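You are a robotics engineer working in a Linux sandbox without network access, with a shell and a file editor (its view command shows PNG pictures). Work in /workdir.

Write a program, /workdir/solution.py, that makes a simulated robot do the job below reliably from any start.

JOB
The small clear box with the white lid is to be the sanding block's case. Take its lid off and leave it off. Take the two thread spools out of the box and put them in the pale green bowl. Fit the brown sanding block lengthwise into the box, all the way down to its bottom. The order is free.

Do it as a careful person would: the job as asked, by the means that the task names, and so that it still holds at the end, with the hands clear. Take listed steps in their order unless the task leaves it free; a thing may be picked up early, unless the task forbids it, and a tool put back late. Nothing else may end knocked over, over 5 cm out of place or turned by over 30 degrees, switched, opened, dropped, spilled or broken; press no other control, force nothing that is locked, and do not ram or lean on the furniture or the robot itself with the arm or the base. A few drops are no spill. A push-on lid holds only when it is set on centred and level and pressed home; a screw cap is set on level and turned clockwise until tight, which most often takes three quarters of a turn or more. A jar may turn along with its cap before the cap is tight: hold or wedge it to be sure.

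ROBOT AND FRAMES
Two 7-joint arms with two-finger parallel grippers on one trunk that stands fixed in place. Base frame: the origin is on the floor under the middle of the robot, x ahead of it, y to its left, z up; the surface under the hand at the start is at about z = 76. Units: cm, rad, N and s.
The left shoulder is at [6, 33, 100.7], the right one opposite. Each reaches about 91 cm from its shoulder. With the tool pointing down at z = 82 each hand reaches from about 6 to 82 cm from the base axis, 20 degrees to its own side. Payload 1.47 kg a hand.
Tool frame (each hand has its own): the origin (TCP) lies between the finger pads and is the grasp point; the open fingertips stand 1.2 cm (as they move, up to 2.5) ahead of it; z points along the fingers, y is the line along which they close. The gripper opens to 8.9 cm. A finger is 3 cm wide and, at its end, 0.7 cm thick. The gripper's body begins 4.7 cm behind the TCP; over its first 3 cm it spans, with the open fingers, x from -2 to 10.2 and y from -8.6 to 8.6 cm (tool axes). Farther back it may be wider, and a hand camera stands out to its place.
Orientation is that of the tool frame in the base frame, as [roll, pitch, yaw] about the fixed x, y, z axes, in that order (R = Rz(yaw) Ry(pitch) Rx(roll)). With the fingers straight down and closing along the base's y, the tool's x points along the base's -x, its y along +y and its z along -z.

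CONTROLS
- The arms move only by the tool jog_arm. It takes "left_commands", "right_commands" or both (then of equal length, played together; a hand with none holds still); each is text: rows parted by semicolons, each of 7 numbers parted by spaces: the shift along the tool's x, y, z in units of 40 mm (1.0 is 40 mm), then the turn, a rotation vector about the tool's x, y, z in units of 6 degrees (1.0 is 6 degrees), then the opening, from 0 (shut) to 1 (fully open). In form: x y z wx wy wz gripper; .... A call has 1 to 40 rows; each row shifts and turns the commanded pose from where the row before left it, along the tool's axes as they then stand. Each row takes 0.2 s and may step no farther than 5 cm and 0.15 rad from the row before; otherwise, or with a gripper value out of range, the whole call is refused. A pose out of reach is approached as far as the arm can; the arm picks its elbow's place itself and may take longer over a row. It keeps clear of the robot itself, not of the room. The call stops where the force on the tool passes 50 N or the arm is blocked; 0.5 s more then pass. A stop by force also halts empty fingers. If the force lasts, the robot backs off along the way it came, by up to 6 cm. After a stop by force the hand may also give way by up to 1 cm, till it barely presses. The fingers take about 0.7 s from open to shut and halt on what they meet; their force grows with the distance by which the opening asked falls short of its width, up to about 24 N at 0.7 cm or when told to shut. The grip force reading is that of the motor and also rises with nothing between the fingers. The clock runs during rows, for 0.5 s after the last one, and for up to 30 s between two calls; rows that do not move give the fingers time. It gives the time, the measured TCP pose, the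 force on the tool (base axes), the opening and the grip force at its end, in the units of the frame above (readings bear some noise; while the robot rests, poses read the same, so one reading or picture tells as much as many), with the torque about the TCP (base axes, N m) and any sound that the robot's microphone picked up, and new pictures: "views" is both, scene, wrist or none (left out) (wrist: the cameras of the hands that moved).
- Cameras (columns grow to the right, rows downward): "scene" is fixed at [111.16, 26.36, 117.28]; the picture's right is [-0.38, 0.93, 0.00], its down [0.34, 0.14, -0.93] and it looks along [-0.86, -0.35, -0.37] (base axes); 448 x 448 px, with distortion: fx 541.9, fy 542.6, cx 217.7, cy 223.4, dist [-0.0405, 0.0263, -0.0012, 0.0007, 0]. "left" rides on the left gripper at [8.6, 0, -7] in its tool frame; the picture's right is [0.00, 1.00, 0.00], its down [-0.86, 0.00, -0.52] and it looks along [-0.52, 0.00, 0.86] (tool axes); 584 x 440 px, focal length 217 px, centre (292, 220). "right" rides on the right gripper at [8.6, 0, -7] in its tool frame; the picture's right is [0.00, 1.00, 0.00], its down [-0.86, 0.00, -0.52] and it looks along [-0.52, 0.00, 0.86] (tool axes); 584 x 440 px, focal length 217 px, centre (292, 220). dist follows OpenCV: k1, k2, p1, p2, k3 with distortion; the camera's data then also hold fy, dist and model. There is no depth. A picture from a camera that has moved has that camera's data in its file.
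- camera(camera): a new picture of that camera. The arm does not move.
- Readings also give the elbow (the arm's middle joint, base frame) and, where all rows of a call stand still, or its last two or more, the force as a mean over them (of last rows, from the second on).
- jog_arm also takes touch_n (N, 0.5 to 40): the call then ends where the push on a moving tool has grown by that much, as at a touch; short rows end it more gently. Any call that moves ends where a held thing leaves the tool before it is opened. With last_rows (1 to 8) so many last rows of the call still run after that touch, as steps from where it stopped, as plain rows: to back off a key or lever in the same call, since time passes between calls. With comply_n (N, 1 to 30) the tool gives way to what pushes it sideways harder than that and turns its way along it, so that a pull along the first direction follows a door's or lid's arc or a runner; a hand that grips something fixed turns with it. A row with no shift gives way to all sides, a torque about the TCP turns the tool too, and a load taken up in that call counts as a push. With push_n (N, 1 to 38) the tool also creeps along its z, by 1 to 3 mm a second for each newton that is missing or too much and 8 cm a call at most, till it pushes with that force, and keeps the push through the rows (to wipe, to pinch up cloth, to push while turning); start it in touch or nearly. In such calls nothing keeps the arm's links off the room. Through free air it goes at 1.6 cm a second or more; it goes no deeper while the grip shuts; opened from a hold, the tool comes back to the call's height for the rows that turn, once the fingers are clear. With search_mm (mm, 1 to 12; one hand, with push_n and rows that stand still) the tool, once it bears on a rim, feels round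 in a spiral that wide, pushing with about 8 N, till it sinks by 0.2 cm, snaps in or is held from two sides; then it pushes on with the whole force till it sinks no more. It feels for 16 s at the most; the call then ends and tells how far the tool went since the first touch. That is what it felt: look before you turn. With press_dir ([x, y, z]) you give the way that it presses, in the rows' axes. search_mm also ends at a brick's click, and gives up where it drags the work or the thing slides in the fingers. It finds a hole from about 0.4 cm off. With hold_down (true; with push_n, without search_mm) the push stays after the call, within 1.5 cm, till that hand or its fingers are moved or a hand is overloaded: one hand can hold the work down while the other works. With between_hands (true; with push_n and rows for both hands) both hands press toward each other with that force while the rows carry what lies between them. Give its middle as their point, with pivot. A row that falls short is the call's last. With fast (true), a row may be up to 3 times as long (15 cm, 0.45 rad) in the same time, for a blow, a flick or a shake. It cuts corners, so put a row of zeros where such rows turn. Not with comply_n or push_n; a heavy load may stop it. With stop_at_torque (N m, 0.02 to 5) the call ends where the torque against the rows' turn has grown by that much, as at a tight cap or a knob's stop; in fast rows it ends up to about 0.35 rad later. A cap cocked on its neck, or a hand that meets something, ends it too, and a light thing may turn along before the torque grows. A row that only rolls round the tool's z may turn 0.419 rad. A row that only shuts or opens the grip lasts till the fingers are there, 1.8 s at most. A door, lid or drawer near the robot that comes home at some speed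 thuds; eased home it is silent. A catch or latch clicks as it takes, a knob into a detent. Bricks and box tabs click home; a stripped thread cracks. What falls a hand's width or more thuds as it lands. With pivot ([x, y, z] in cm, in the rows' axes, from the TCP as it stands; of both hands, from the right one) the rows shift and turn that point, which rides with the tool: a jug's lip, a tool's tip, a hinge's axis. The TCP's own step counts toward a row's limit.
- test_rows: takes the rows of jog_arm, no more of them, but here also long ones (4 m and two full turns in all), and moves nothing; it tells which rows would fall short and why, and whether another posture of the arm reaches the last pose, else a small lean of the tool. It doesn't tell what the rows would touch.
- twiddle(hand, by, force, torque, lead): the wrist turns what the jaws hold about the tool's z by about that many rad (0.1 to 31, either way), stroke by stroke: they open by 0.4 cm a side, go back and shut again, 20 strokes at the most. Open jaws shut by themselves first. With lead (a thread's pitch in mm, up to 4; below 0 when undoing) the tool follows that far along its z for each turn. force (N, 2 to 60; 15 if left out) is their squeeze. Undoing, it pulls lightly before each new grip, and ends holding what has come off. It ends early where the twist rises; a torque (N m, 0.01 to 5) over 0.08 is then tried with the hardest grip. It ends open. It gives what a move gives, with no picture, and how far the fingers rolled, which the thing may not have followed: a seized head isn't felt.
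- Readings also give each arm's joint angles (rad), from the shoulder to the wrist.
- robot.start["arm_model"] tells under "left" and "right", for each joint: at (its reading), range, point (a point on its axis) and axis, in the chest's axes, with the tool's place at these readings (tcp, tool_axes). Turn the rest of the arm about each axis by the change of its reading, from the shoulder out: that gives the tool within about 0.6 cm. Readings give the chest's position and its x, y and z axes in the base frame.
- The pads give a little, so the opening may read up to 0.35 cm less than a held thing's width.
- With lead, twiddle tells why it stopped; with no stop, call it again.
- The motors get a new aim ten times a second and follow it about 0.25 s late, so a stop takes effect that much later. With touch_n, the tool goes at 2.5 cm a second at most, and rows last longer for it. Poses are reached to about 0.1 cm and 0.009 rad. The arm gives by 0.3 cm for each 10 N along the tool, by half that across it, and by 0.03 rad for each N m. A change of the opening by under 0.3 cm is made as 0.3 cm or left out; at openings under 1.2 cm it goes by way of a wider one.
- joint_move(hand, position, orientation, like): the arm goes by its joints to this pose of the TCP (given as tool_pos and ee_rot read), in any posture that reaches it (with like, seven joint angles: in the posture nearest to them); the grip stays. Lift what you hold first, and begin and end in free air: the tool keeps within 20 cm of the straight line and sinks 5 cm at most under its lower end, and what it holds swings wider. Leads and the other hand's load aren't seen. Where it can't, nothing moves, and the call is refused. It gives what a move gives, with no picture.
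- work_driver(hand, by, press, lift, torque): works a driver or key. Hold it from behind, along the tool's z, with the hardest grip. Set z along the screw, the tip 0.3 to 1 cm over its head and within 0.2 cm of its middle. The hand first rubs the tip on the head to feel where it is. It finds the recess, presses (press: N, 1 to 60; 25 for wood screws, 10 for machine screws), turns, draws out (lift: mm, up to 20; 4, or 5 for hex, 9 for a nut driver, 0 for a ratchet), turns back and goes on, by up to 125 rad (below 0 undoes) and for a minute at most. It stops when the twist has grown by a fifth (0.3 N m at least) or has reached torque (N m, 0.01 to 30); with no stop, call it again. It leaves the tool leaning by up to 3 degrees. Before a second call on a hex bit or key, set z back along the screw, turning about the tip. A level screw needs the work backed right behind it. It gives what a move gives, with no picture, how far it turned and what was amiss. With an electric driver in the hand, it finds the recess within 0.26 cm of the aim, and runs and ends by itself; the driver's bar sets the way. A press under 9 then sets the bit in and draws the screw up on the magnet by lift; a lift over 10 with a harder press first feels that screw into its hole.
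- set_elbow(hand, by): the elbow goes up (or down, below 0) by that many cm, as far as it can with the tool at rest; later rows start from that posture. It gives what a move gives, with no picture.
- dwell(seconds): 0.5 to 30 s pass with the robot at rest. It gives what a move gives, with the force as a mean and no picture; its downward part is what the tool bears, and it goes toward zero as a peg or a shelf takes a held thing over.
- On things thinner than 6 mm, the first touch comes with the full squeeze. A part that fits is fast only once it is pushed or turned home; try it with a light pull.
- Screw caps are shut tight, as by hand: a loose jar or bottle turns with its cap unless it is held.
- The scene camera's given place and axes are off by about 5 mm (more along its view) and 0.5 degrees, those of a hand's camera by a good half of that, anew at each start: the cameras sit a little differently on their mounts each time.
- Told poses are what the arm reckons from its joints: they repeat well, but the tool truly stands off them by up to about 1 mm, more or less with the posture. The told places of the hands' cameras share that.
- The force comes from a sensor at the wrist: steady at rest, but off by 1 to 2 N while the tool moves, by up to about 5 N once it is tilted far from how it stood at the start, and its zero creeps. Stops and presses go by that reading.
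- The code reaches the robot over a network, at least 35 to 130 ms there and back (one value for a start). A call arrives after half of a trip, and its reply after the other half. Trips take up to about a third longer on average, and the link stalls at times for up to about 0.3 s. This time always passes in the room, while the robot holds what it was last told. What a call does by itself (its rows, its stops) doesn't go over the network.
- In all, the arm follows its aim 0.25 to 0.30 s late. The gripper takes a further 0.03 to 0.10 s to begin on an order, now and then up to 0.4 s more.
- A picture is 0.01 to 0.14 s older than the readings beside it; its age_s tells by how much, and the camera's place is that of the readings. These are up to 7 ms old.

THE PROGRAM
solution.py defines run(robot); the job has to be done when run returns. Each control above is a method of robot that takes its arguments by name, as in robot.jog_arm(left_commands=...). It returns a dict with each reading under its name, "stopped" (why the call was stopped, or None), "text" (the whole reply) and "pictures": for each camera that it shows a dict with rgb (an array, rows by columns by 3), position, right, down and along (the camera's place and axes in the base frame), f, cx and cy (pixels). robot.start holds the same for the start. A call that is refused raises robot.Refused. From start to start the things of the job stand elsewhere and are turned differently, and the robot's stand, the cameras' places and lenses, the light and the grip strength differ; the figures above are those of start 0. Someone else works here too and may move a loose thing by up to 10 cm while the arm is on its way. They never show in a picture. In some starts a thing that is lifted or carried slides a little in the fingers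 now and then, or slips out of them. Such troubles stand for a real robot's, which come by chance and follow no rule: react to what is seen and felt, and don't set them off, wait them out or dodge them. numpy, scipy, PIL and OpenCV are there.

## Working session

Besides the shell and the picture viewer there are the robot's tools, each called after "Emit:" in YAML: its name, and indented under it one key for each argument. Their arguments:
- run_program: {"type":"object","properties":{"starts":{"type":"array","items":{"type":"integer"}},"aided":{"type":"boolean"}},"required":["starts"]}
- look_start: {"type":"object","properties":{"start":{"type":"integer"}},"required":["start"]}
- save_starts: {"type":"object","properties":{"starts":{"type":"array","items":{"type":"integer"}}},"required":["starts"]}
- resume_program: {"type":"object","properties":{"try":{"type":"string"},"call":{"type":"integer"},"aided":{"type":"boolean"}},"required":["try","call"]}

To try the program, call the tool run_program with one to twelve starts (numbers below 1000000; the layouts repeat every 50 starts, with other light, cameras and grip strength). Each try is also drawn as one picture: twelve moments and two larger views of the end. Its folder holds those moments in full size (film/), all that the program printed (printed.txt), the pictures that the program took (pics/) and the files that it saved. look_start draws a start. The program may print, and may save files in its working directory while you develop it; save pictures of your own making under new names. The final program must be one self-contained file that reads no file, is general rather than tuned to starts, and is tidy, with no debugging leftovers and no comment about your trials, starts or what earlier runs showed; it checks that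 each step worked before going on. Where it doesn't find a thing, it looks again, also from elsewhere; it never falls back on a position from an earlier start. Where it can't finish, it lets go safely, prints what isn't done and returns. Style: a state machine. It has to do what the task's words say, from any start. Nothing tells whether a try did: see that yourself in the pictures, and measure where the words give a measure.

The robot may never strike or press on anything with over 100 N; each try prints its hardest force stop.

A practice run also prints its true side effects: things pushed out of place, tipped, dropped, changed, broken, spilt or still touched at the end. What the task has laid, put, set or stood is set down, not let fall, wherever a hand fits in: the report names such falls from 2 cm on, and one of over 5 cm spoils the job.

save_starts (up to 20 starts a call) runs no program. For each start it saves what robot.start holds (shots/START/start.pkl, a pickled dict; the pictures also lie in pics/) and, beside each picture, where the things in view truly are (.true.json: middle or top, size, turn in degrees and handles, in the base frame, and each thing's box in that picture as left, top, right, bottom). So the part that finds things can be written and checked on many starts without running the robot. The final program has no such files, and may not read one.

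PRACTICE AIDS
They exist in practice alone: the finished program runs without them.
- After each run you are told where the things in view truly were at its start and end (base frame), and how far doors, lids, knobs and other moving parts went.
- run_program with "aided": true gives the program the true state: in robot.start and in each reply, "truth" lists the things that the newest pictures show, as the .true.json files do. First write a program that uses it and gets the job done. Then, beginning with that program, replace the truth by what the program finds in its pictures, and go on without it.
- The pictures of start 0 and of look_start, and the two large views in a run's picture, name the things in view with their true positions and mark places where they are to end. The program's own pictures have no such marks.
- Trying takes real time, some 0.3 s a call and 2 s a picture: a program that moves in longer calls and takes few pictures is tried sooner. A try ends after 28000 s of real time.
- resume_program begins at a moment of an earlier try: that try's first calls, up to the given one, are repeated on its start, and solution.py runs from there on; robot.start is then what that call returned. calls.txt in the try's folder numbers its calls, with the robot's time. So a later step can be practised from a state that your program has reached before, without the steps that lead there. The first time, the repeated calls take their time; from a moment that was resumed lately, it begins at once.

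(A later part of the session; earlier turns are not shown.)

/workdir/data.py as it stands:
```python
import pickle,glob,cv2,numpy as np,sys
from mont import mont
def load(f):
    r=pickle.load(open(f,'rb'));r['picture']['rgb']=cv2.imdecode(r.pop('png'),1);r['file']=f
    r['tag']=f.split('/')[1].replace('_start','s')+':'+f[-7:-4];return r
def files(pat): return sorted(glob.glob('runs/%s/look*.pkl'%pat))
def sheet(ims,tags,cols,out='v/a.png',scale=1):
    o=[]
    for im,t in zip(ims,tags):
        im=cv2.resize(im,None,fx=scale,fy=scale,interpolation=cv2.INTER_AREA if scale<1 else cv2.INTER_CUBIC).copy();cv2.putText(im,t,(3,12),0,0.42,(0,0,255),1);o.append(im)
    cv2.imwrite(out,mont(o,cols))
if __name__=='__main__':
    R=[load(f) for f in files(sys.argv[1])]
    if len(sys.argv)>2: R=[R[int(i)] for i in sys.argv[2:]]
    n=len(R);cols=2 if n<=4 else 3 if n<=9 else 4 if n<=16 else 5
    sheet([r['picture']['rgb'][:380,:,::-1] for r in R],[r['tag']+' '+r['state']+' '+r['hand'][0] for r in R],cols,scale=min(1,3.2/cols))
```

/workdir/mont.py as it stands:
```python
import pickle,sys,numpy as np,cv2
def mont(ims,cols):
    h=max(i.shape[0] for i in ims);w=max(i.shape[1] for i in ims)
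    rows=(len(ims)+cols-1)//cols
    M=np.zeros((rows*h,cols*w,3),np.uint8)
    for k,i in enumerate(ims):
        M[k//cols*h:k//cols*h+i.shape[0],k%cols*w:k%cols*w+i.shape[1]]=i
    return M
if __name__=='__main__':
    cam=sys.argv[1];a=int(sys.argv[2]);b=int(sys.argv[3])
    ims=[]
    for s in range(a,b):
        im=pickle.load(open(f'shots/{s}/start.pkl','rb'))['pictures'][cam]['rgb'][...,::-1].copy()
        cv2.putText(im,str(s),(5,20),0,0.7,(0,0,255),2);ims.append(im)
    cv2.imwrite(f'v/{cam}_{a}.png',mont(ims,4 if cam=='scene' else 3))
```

Emit:
run_program:
  starts: [136,137,138,139,150,151,152,153,154,155]

```text
start 136: the program ran to its end; ended at 323 s after 172 calls; force stops 0; side effects: none; picture: runs/052_start136/film.png
truly, at the start (base frame, cm): notions box middle [53.0, -15.0, 79.0], turned 0.0 degrees; thread spool middle [50.0, -15.0, 78.5], turned -90.0 degrees; bead bowl middle [46.3, 19.8, 78.6], turned 176.0 degrees; thread spool middle [56.0, -15.0, 78.5], turned -90.0 degrees; sanding block middle [48.5, -1.6, 77.5], turned 141.0 degrees; lid middle [53.0, -15.0, 81.9], turned 0.0 degrees; spring clamp middle [64.3, 20.5, 76.5], turned -75.0 degrees; fifth clamp jaw middle [65.5, 21.2, 76.5], turned to -0.0 degrees (shut 0.0, open 34.0)
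truly, at the end (base frame, cm): notions box middle [55.4, -14.6, 79.0], turned 1.0 degrees; thread spool middle [44.8, 20.2, 78.5], turned -116.0 degrees; bead bowl middle [46.3, 19.8, 78.6], turned 176.0 degrees; thread spool middle [48.3, 19.5, 78.5], turned -92.0 degrees; sanding block middle [55.3, -14.6, 78.6], turned 1.0 degrees; lid middle [53.8, -32.8, 77.8], turned 3.0 degrees
truly, parts that move: fifth clamp jaw turns from 0 (shut) to 34 (open) degrees: -0 at the start, -0 to -0 on the way, -0 at the end; first clamp jaw turns from 0 (shut) to 34 (open) degrees: -0 at the start, -0 to -0 on the way, -0 at the end; second clamp jaw turns from 0 (shut) to 34 (open) degrees: -0 at the start, -0 to -0 on the way, -0 at the end; third clamp jaw turns from 0 (shut) to 34 (open) degrees: -0 at the start, -0 to -0 on the way, -0 at the end; fourth clamp jaw turns from 0 (shut) to 34 (open) degrees: -0 at the start, -0 to -0 on the way, -0 at the end; glue stick slides from 0 (shut) to 60 (open) mm: 0 at the start, 0 to 0 on the way, 0 at the end
PARK_LID: the right hand lost what it held
FIT_BLOCK: the right hand lost what it held
Done: the lid off the box; both spools in the bowl; the block down in the box

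start 137: the program ran to its end; ended at 261 s after 142 calls; force stops 0; side effects: none; picture: runs/052_start137/film.png
truly, at the start (base frame, cm): notions box middle [58.0, -10.0, 79.0], turned 0.0 degrees; thread spool middle [55.0, -10.0, 78.5], turned -90.0 degrees; bead bowl middle [68.0, 10.6, 78.6], turned 23.0 degrees; thread spool middle [61.0, -10.0, 78.5], turned -90.0 degrees; sanding block middle [58.0, 30.3, 77.5], turned -108.0 degrees; lid middle [58.0, -10.0, 81.9], turned 0.0 degrees; spring clamp middle [69.3, 25.5, 76.5], turned -75.0 degrees; fifth clamp jaw middle [70.5, 26.1, 76.5], turned to -0.0 degrees (shut 0.0, open 34.0); spring clamp middle [71.3, 32.0, 76.5], turned -24.0 degrees; fourth clamp jaw middle [71.5, 33.3, 76.5], turned to -0.0 degrees (shut 0.0, open 34.0); spring clamp middle [70.6, 37.3, 76.5], turned 22.0 degrees; third clamp jaw middle [69.8, 38.4, 76.5], turned to -0.0 degrees (shut 0.0, open 34.0); spring clamp middle [71.2, 42.9, 76.5], turned -12.0 degrees
truly, at the end (base frame, cm): notions box middle [58.6, -9.8, 79.0], turned 0.0 degrees; thread spool middle [66.5, 11.1, 78.5], turned -110.0 degrees; bead bowl middle [68.0, 10.6, 78.6], turned 23.0 degrees; thread spool middle [69.8, 9.9, 78.5], turned -111.0 degrees; sanding block middle [58.7, -9.8, 78.6], turned 180.0 degrees; lid middle [57.7, -30.0, 77.8], turned 0.0 degrees; first clamp jaw middle [70.4, 49.1, 76.5], turned to -0.0 degrees (shut 0.0, open 34.0); spring clamp middle [71.0, 47.8, 76.5], turned 10.0 degrees; spring clamp middle [71.2, 42.9, 76.5], turned -12.0 degrees; second clamp jaw middle [71.2, 44.3, 76.5], turned to -0.0 degrees (shut 0.0, open 34.0); third clamp jaw middle [69.8, 38.4, 76.5], turned to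 -0.0 degrees (shut 0.0, open 34.0); spring clamp middle [70.6, 37.3, 76.5], turned 22.0 degrees; fourth clamp jaw middle [71.5, 33.3, 76.5], turned to -0.0 degrees (shut 0.0, open 34.0)
truly, parts that move: fifth clamp jaw turns from 0 (shut) to 34 (open) degrees: -0 at the start, -0 to -0 on the way, -0 at the end; fourth clamp jaw turns from 0 (shut) to 34 (open) degrees: -0 at the start, -0 to -0 on the way, -0 at the end; third clamp jaw turns from 0 (shut) to 34 (open) degrees: -0 at the start, -0 to -0 on the way, -0 at the end; first clamp jaw turns from 0 (shut) to 34 (open) degrees: -0 at the start, -0 to -0 on the way, -0 at the end; second clamp jaw turns from 0 (shut) to 34 (open) degrees: -0 at the start, -0 to -0 on the way, -0 at the end; glue stick slides from 0 (shut) to 60 (open) mm: 0 at the start, 0 to 0 on the way, 0 at the end
Done: the lid off the box; both spools in the bowl; the block down in the box

start 138: the program ran to its end; ended at 267 s after 135 calls; force stops 0; side effects: none; picture: runs/052_start138/film.png
truly, at the start (base frame, cm): notions box middle [63.0, -10.0, 79.0], turned 0.0 degrees; thread spool middle [60.0, -10.0, 78.5], turned -90.0 degrees; bead bowl middle [63.3, 30.6, 78.6], turned 29.0 degrees; thread spool middle [66.0, -10.0, 78.5], turned -90.0 degrees; sanding block middle [57.0, 7.2, 77.5], turned 138.0 degrees; lid middle [63.0, -10.0, 81.9], turned 0.0 degrees; spring clamp middle [74.3, 25.5, 76.5], turned -75.0 degrees; fifth clamp jaw middle [75.5, 26.1, 76.5], turned to -0.0 degrees (shut 0.0, open 34.0); spring clamp middle [76.3, 32.0, 76.5], turned -24.0 degrees; fourth clamp jaw middle [76.5, 33.3, 76.5], turned to -0.0 degrees (shut 0.0, open 34.0); spring clamp middle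 [75.6, 37.3, 76.5], turned 22.0 degrees; third clamp jaw middle [74.8, 38.4, 76.5], turned to -0.0 degrees (shut 0.0, open 34.0)
truly, at the end (base frame, cm): notions box middle [63.4, -9.9, 79.0], turned 0.0 degrees; thread spool middle [61.6, 30.6, 78.5], turned 178.0 degrees; bead bowl middle [63.3, 30.6, 78.6], turned 29.0 degrees; thread spool middle [65.1, 30.4, 78.5], turned -92.0 degrees; sanding block middle [63.4, -9.9, 78.6], turned -180.0 degrees; lid middle [61.9, -29.7, 77.8], turned 0.0 degrees
truly, parts that move: fifth clamp jaw turns from 0 (shut) to 34 (open) degrees: -0 at the start, -0 to -0 on the way, -0 at the end; fourth clamp jaw turns from 0 (shut) to 34 (open) degrees: -0 at the start, -0 to -0 on the way, -0 at the end; third clamp jaw turns from 0 (shut) to 34 (open) degrees: -0 at the start, -0 to -0 on the way, -0 at the end; first clamp jaw turns from 0 (shut) to 34 (open) degrees: -0 at the start, -0 to -0 on the way, -0 at the end; second clamp jaw turns from 0 (shut) to 34 (open) degrees: -0 at the start, -0 to -0 on the way, -0 at the end; glue stick slides from 0 (shut) to 60 (open) mm: 0 at the start, 0 to 0 on the way, 0 at the end; glue gun switch slides from 0 (shut) to 6 (open) mm: -0 at the start, -0 to -0 on the way, -0 at the end
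Done: the lid off the box; both spools in the bowl; the block down in the box

start 139: the program ran to its end; ended at 272 s after 136 calls; force stops 0; side effects: none; picture: runs/052_start139/film.png
truly, at the start (base frame, cm): notions box middle [63.0, -10.0, 79.0], turned 0.0 degrees; thread spool middle [60.0, -10.0, 78.5], turned -90.0 degrees; bead bowl middle [57.2, 18.0, 78.6], turned 80.0 degrees; thread spool middle [66.0, -10.0, 78.5], turned -90.0 degrees; sanding block middle [75.6, 12.0, 77.5], turned 165.0 degrees; lid middle [63.0, -10.0, 81.9], turned 0.0 degrees; spring clamp middle [74.3, 25.5, 76.5], turned -75.0 degrees; fifth clamp jaw middle [75.5, 26.1, 76.5], turned to -0.0 degrees (shut 0.0, open 34.0); spring clamp middle [76.3, 32.0, 76.5], turned -24.0 degrees
truly, at the end (base frame, cm): notions box middle [63.4, -10.1, 79.0], turned 0.0 degrees; thread spool middle [55.7, 18.4, 78.5], turned -16.0 degrees; bead bowl middle [57.2, 18.0, 78.6], turned 80.0 degrees; thread spool middle [59.0, 17.3, 78.5], turned -108.0 degrees; sanding block middle [63.5, -10.1, 78.6], turned -180.0 degrees; lid middle [63.9, -29.9, 77.8], turned 0.0 degrees
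truly, parts that move: fifth clamp jaw turns from 0 (shut) to 34 (open) degrees: -0 at the start, -0 to -0 on the way, -0 at the end; first clamp jaw turns from 0 (shut) to 34 (open) degrees: -0 at the start, -0 to -0 on the way, -0 at the end; third clamp jaw turns from 0 (shut) to 34 (open) degrees: -0 at the start, -0 to -0 on the way, -0 at the end; fourth clamp jaw turns from 0 (shut) to 34 (open) degrees: -0 at the start, -0 to -0 on the way, -0 at the end; second clamp jaw turns from 0 (shut) to 34 (open) degrees: -0 at the start, -0 to -0 on the way, -0 at the end; glue stick slides from 0 (shut) to 60 (open) mm: 0 at the start, 0 to 0 on the way, 0 at the end
Done: the lid off the box; both spools in the bowl; the block down in the box

start 150: the program ran to its end; ended at 251 s after 134 calls; force stops 0; side effects: none; picture: runs/052_start150/film.png
truly, at the start (base frame, cm): notions box middle [58.0, -10.0, 79.0], turned 0.0 degrees; thread spool middle [55.0, -10.0, 78.5], turned -90.0 degrees; bead bowl middle [50.2, 15.9, 78.6], turned 18.0 degrees; thread spool middle [61.0, -10.0, 78.5], turned -90.0 degrees; sanding block middle [63.9, 9.4, 77.5], turned 77.0 degrees; lid middle [58.0, -10.0, 81.9], turned 0.0 degrees; glue stick middle [77.3, -29.9, 77.4], slid to 0.0 (shut 0.0, open 6.0)
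truly, at the end (base frame, cm): notions box middle [58.4, -9.9, 79.0], turned 1.0 degrees; thread spool middle [48.9, 16.6, 78.5], turned -112.0 degrees; bead bowl middle [50.2, 15.9, 78.6], turned 18.0 degrees; thread spool middle [52.1, 15.5, 78.5], turned -103.0 degrees; sanding block middle [58.5, -9.8, 78.6], turned 1.0 degrees; lid middle [57.9, -30.1, 77.8], turned 0.0 degrees; first clamp jaw middle [70.4, 49.1, 76.5], turned to -0.0 degrees (shut 0.0, open 34.0); spring clamp middle [71.0, 47.8, 76.5], turned 10.0 degrees; spring clamp middle [71.2, 42.9, 76.5], turned -12.0 degrees; second clamp jaw middle [71.2, 44.3, 76.5], turned to -0.0 degrees (shut 0.0, open 34.0); third clamp jaw middle [69.8, 38.4, 76.5], turned to -0.0 degrees (shut 0.0, open 34.0); spring clamp middle [70.6, 37.3, 76.5], turned 22.0 degrees; fourth clamp jaw middle [71.5, 33.3, 76.5], turned to -0.0 degrees (shut 0.0, open 34.0)
truly, parts that move: glue stick slides from 0 (shut) to 60 (open) mm: 0 at the start, 0 to 0 on the way, 0 at the end; first clamp jaw turns from 0 (shut) to 34 (open) degrees: -0 at the start, -0 to -0 on the way, -0 at the end; second clamp jaw turns from 0 (shut) to 34 (open) degrees: -0 at the start, -0 to -0 on the way, -0 at the end; third clamp jaw turns from 0 (shut) to 34 (open) degrees: -0 at the start, -0 to -0 on the way, -0 at the end; fourth clamp jaw turns from 0 (shut) to 34 (open) degrees: -0 at the start, -0 to -0 on the way, -0 at the end; fifth clamp jaw turns from 0 (shut) to 34 (open) degrees: -0 at the start, -0 to -0 on the way, -0 at the end
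Done: the lid off the box; both spools in the bowl; the block down in the box

start 151: the program ran to its end; ended at 261 s after 133 calls; force stops 0; side effects: none; picture: runs/052_start151/film.png
truly, at the start (base frame, cm): notions box middle [53.0, -10.0, 79.0], turned 0.0 degrees; thread spool middle [50.0, -10.0, 78.5], turned -90.0 degrees; bead bowl middle [47.3, 28.4, 78.6], turned 44.0 degrees; thread spool middle [56.0, -10.0, 78.5], turned -90.0 degrees; sanding block middle [54.2, 6.2, 77.5], turned 23.0 degrees; lid middle [53.0, -10.0, 81.9], turned 0.0 degrees; spring clamp middle [64.3, 25.5, 76.5], turned -75.0 degrees; fifth clamp jaw middle [65.5, 26.2, 76.5], turned to -0.0 degrees (shut 0.0, open 34.0); spring clamp middle [66.3, 32.0, 76.5], turned -24.0 degrees; glue stick middle [72.3, -29.9, 77.4], slid to 0.0 (shut 0.0, open 6.0); fourth clamp jaw middle [66.5, 33.3, 76.5], turned to -0.0 degrees (shut 0.0, open 34.0); spring clamp middle [65.6, 37.3, 76.5], turned 22.0 degrees; third clamp jaw middle [64.8, 38.4, 76.5], turned to -0.0 degrees (shut 0.0, open 34.0)
truly, at the end (base frame, cm): notions box middle [53.2, -10.2, 79.0], turned 0.0 degrees; thread spool middle [46.0, 28.5, 78.5], turned -96.0 degrees; bead bowl middle [47.4, 28.4, 78.6], turned 44.0 degrees; thread spool middle [49.3, 28.1, 78.5], turned -96.0 degrees; sanding block middle [53.3, -10.2, 78.6], turned 0.0 degrees; lid middle [54.0, -29.7, 77.8], turned -1.0 degrees; first clamp jaw middle [65.4, 49.1, 76.5], turned to -0.0 degrees (shut 0.0, open 34.0); spring clamp middle [66.0, 47.8, 76.5], turned 10.0 degrees; second clamp jaw middle [66.2, 44.3, 76.5], turned to -0.0 degrees (shut 0.0, open 34.0); spring clamp middle [66.2,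 42.9, 76.5], turned -12.0 degrees; third clamp jaw middle [64.8, 38.4, 76.5], turned to -0.0 degrees (shut 0.0, open 34.0); spring clamp middle [65.6, 37.3, 76.5], turned 22.0 degrees; fourth clamp jaw middle [66.5, 33.3, 76.5], turned to -0.0 degrees (shut 0.0, open 34.0); spring clamp middle [66.3, 32.0, 76.5], turned -24.0 degrees; spring clamp middle [64.3, 25.5, 76.5], turned -75.0 degrees; fifth clamp jaw middle [65.5, 26.2, 76.5], turned to -0.0 degrees (shut 0.0, open 34.0)
truly, parts that move: fifth clamp jaw turns from 0 (shut) to 34 (open) degrees: -0 at the start, -0 to -0 on the way, -0 at the end; glue stick slides from 0 (shut) to 60 (open) mm: 0 at the start, 0 to 0 on the way, 0 at the end; fourth clamp jaw turns from 0 (shut) to 34 (open) degrees: -0 at the start, -0 to -0 on the way, -0 at the end; third clamp jaw turns from 0 (shut) to 34 (open) degrees: -0 at the start, -0 to -0 on the way, -0 at the end; first clamp jaw turns from 0 (shut) to 34 (open) degrees: -0 at the start, -0 to -0 on the way, -0 at the end; second clamp jaw turns from 0 (shut) to 34 (open) degrees: -0 at the start, -0 to -0 on the way, -0 at the end
Done: the lid off the box; both spools in the bowl; the block down in the box

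start 152: the program ran to its end; ended at 262 s after 136 calls; force stops 0; side effects: none; picture: runs/052_start152/film.png
truly, at the start (base frame, cm): notions box middle [63.0, -10.0, 79.0], turned 0.0 degrees; thread spool middle [60.0, -10.0, 78.5], turned -90.0 degrees; bead bowl middle [53.9, 5.8, 78.6], turned 153.0 degrees; thread spool middle [66.0, -10.0, 78.5], turned -90.0 degrees; sanding block middle [61.3, 27.4, 77.5], turned -22.0 degrees; lid middle [63.0, -10.0, 81.9], turned 0.0 degrees; spring clamp middle [74.3, 25.5, 76.5], turned -75.0 degrees; fifth clamp jaw middle [75.5, 26.1, 76.5], turned to -0.0 degrees (shut 0.0, open 34.0)
truly, at the end (base frame, cm): notions box middle [63.6, -10.4, 79.0], turned 0.0 degrees; thread spool middle [52.9, 4.9, 78.5], turned -57.0 degrees; bead bowl middle [54.0, 5.8, 78.6], turned 153.0 degrees; thread spool middle [55.5, 7.1, 78.5], turned -41.0 degrees; sanding block middle [63.5, -10.4, 78.6], turned 0.0 degrees; lid middle [63.8, -29.8, 77.8], turned 0.0 degrees
truly, parts that move: fifth clamp jaw turns from 0 (shut) to 34 (open) degrees: -0 at the start, -0 to -0 on the way, -0 at the end; first clamp jaw turns from 0 (shut) to 34 (open) degrees: -0 at the start, -0 to -0 on the way, -0 at the end; third clamp jaw turns from 0 (shut) to 34 (open) degrees: -0 at the start, -0 to -0 on the way, -0 at the end; fourth clamp jaw turns from 0 (shut) to 34 (open) degrees: -0 at the start, -0 to -0 on the way, -0 at the end; second clamp jaw turns from 0 (shut) to 34 (open) degrees: -0 at the start, -0 to -0 on the way, -0 at the end; glue stick slides from 0 (shut) to 60 (open) mm: 0 at the start, 0 to 0 on the way, 0 at the end
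Done: the lid off the box; both spools in the bowl; the block down in the box

start 153: the program ran to its end; ended at 326 s after 178 calls; force stops 0; side effects: none; picture: runs/052_start153/film.png
truly, at the start (base frame, cm): notions box middle [53.0, -10.0, 79.0], turned 0.0 degrees; thread spool middle [50.0, -10.0, 78.5], turned -90.0 degrees; bead bowl middle [48.9, 34.8, 78.6], turned -20.0 degrees; thread spool middle [56.0, -10.0, 78.5], turned -90.0 degrees; sanding block middle [63.7, 2.2, 77.5], turned -50.0 degrees; lid middle [53.0, -10.0, 81.9], turned 0.0 degrees; glue stick middle [72.3, -29.9, 77.4], slid to 0.0 (shut 0.0, open 6.0); spring clamp middle [64.3, 25.5, 76.5], turned -75.0 degrees
truly, at the end (base frame, cm): notions box middle [53.3, -10.2, 79.0], turned 0.0 degrees; thread spool middle [48.2, 34.8, 78.5], turned -87.0 degrees; bead bowl middle [49.7, 34.9, 78.6], turned -19.0 degrees; sanding block middle [53.4, -10.2, 78.6], turned 0.0 degrees; lid middle [53.8, -26.7, 77.8], turned 2.0 degrees; spring clamp middle [64.3, 25.5, 76.5], turned -75.0 degrees; fifth clamp jaw middle [65.5, 26.2, 76.5], turned to -0.0 degrees (shut 0.0, open 34.0)
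truly, parts that move: glue stick slides from 0 (shut) to 60 (open) mm: 0 at the start, 0 to 0 on the way, 0 at the end; first clamp jaw turns from 0 (shut) to 34 (open) degrees: -0 at the start, -0 to -0 on the way, -0 at the end; second clamp jaw turns from 0 (shut) to 34 (open) degrees: -0 at the start, -0 to -0 on the way, -0 at the end; third clamp jaw turns from 0 (shut) to 34 (open) degrees: -0 at the start, -0 to -0 on the way, -0 at the end; fourth clamp jaw turns from 0 (shut) to 34 (open) degrees: -0 at the start, -0 to -0 on the way, -0 at the end; fifth clamp jaw turns from 0 (shut) to 34 (open) degrees: -0 at the start, -0 to -0 on the way, -0 at the end
PARK_LID: the right hand lost what it held
PUT_SPOOL: the left hand lost what it held
Done: the lid off the box; both spools in the bowl; the block down in the box

start 154: the program ran to its end; ended at 261 s after 134 calls; force stops 0; side effects: none; picture: runs/052_start154/film.png
truly, at the start (base frame, cm): notions box middle [63.0, -10.0, 79.0], turned 0.0 degrees; thread spool middle [60.0, -10.0, 78.5], turned -90.0 degrees; bead bowl middle [57.5, 23.5, 78.6], turned 18.0 degrees; thread spool middle [66.0, -10.0, 78.5], turned -90.0 degrees; sanding block middle [71.1, 14.9, 77.5], turned 75.0 degrees; lid middle [63.0, -10.0, 81.9], turned 0.0 degrees
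truly, at the end (base frame, cm): notions box middle [63.3, -10.2, 79.0], turned 0.0 degrees; thread spool middle [56.0, 23.7, 78.5], turned -101.0 degrees; bead bowl middle [57.5, 23.5, 78.6], turned 18.0 degrees; thread spool middle [59.3, 23.2, 78.8], turned -112.0 degrees; sanding block middle [63.2, -10.2, 78.6], turned 0.0 degrees; lid middle [64.0, -29.9, 77.8], turned 0.0 degrees; first clamp jaw middle [75.4, 49.1, 76.5], turned to -0.0 degrees (shut 0.0, open 34.0)
truly, parts that move: first clamp jaw turns from 0 (shut) to 34 (open) degrees: -0 at the start, -0 to -0 on the way, -0 at the end; third clamp jaw turns from 0 (shut) to 34 (open) degrees: -0 at the start, -0 to -0 on the way, -0 at the end; fourth clamp jaw turns from 0 (shut) to 34 (open) degrees: -0 at the start, -0 to -0 on the way, -0 at the end; second clamp jaw turns from 0 (shut) to 34 (open) degrees: -0 at the start, -0 to -0 on the way, -0 at the end; fifth clamp jaw turns from 0 (shut) to 34 (open) degrees: -0 at the start, -0 to -0 on the way, -0 at the end; glue stick slides from 0 (shut) to 60 (open) mm: 0 at the start, 0 to 0 on the way, 0 at the end
Done: the lid off the box; both spools in the bowl; the block down in the box

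start 155: the program ran to its end; ended at 275 s after 137 calls; force stops 0; side effects: none; picture: runs/052_start155/film.png
truly, at the start (base frame, cm): notions box middle [58.0, -5.0, 79.0], turned 0.0 degrees; thread spool middle [55.0, -5.0, 78.5], turned -90.0 degrees; bead bowl middle [58.7, 32.6, 78.6], turned -4.0 degrees; thread spool middle [61.0, -5.0, 78.5], turned -90.0 degrees; sanding block middle [55.3, 13.8, 77.5], turned 75.0 degrees; lid middle [58.0, -5.0, 81.9], turned 0.0 degrees; spring clamp middle [69.3, 30.5, 76.5], turned -75.0 degrees; fifth clamp jaw middle [70.5, 31.1, 76.5], turned to -0.0 degrees (shut 0.0, open 34.0); spring clamp middle [71.3, 37.0, 76.5], turned -24.0 degrees; fourth clamp jaw middle [71.5, 38.3, 76.5], turned to -0.0 degrees (shut 0.0, open 34.0); spring clamp middle [70.6, 42.3, 76.5], turned 22.0 degrees; third clamp jaw middle [69.8, 43.4, 76.5], turned to -0.0 degrees (shut 0.0, open 34.0)
truly, at the end (base frame, cm): notions box middle [58.3, -5.2, 79.0], turned -1.0 degrees; thread spool middle [57.2, 32.6, 78.5], turned 180.0 degrees; bead bowl middle [58.7, 32.6, 78.6], turned -4.0 degrees; thread spool middle [60.5, 32.7, 78.5], turned -179.0 degrees; sanding block middle [58.3, -5.2, 78.6], turned -1.0 degrees; lid middle [57.9, -24.1, 77.8], turned 0.0 degrees; third clamp jaw middle [69.8, 43.4, 76.5], turned to -0.0 degrees (shut 0.0, open 34.0); first clamp jaw middle [70.4, 54.1, 76.5], turned to -0.0 degrees (shut 0.0, open 34.0); spring clamp middle [71.0, 52.8, 76.5], turned 10.0 degrees; spring clamp middle [71.2, 47.9, 76.5], turned -12.0 degrees; second clamp jaw middle [71.2, 49.3, 76.5], turned to -0.0 degrees (shut 0.0, open 34.0); spring clamp middle [70.6, 42.3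, 76.5], turned 22.0 degrees; spring clamp middle [71.3, 37.0, 76.5], turned -24.0 degrees; fourth clamp jaw middle [71.5, 38.3, 76.5], turned to -0.0 degrees (shut 0.0, open 34.0); spring clamp middle [69.3, 30.5, 76.5], turned -75.0 degrees
truly, parts that move: fifth clamp jaw turns from 0 (shut) to 34 (open) degrees: -0 at the start, -0 to -0 on the way, -0 at the end; fourth clamp jaw turns from 0 (shut) to 34 (open) degrees: -0 at the start, -0 to -0 on the way, -0 at the end; third clamp jaw turns from 0 (shut) to 34 (open) degrees: -0 at the start, -0 to -0 on the way, -0 at the end; first clamp jaw turns from 0 (shut) to 34 (open) degrees: -0 at the start, -0 to -0 on the way, -0 at the end; second clamp jaw turns from 0 (shut) to 34 (open) degrees: -0 at the start, -0 to -0 on the way, -0 at the end; glue stick slides from 0 (shut) to 60 (open) mm: 0 at the start, 0 to 0 on the way, 0 at the end; glue gun switch slides from 0 (shut) to 6 (open) mm: -0 at the start, -0 to -0 on the way, -0 at the end
Done: the lid off the box; both spools in the bowl; the block down in the box
```

```bash
cd /workdir && cat > lastpics.py <<'E'
from data import *
ims=[];tags=[]
for run in sys.argv[1:]:
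    F=[f for f in sorted(glob.glob(f'runs/{run}/pics/*.png')) if 'scene' not in f]
    for f in F[-3:-1]:
        ims.append(cv2.imread(f)[50:290,172:452]);tags.append(run+' '+f.split('/')[-1])
sheet(ims,tags,min(len(ims),4 if len(ims)<13 else 6),scale=2 if len(ims)<3 else 1)
E
python lastpics.py 052_start153
```

```text
(no output)
```

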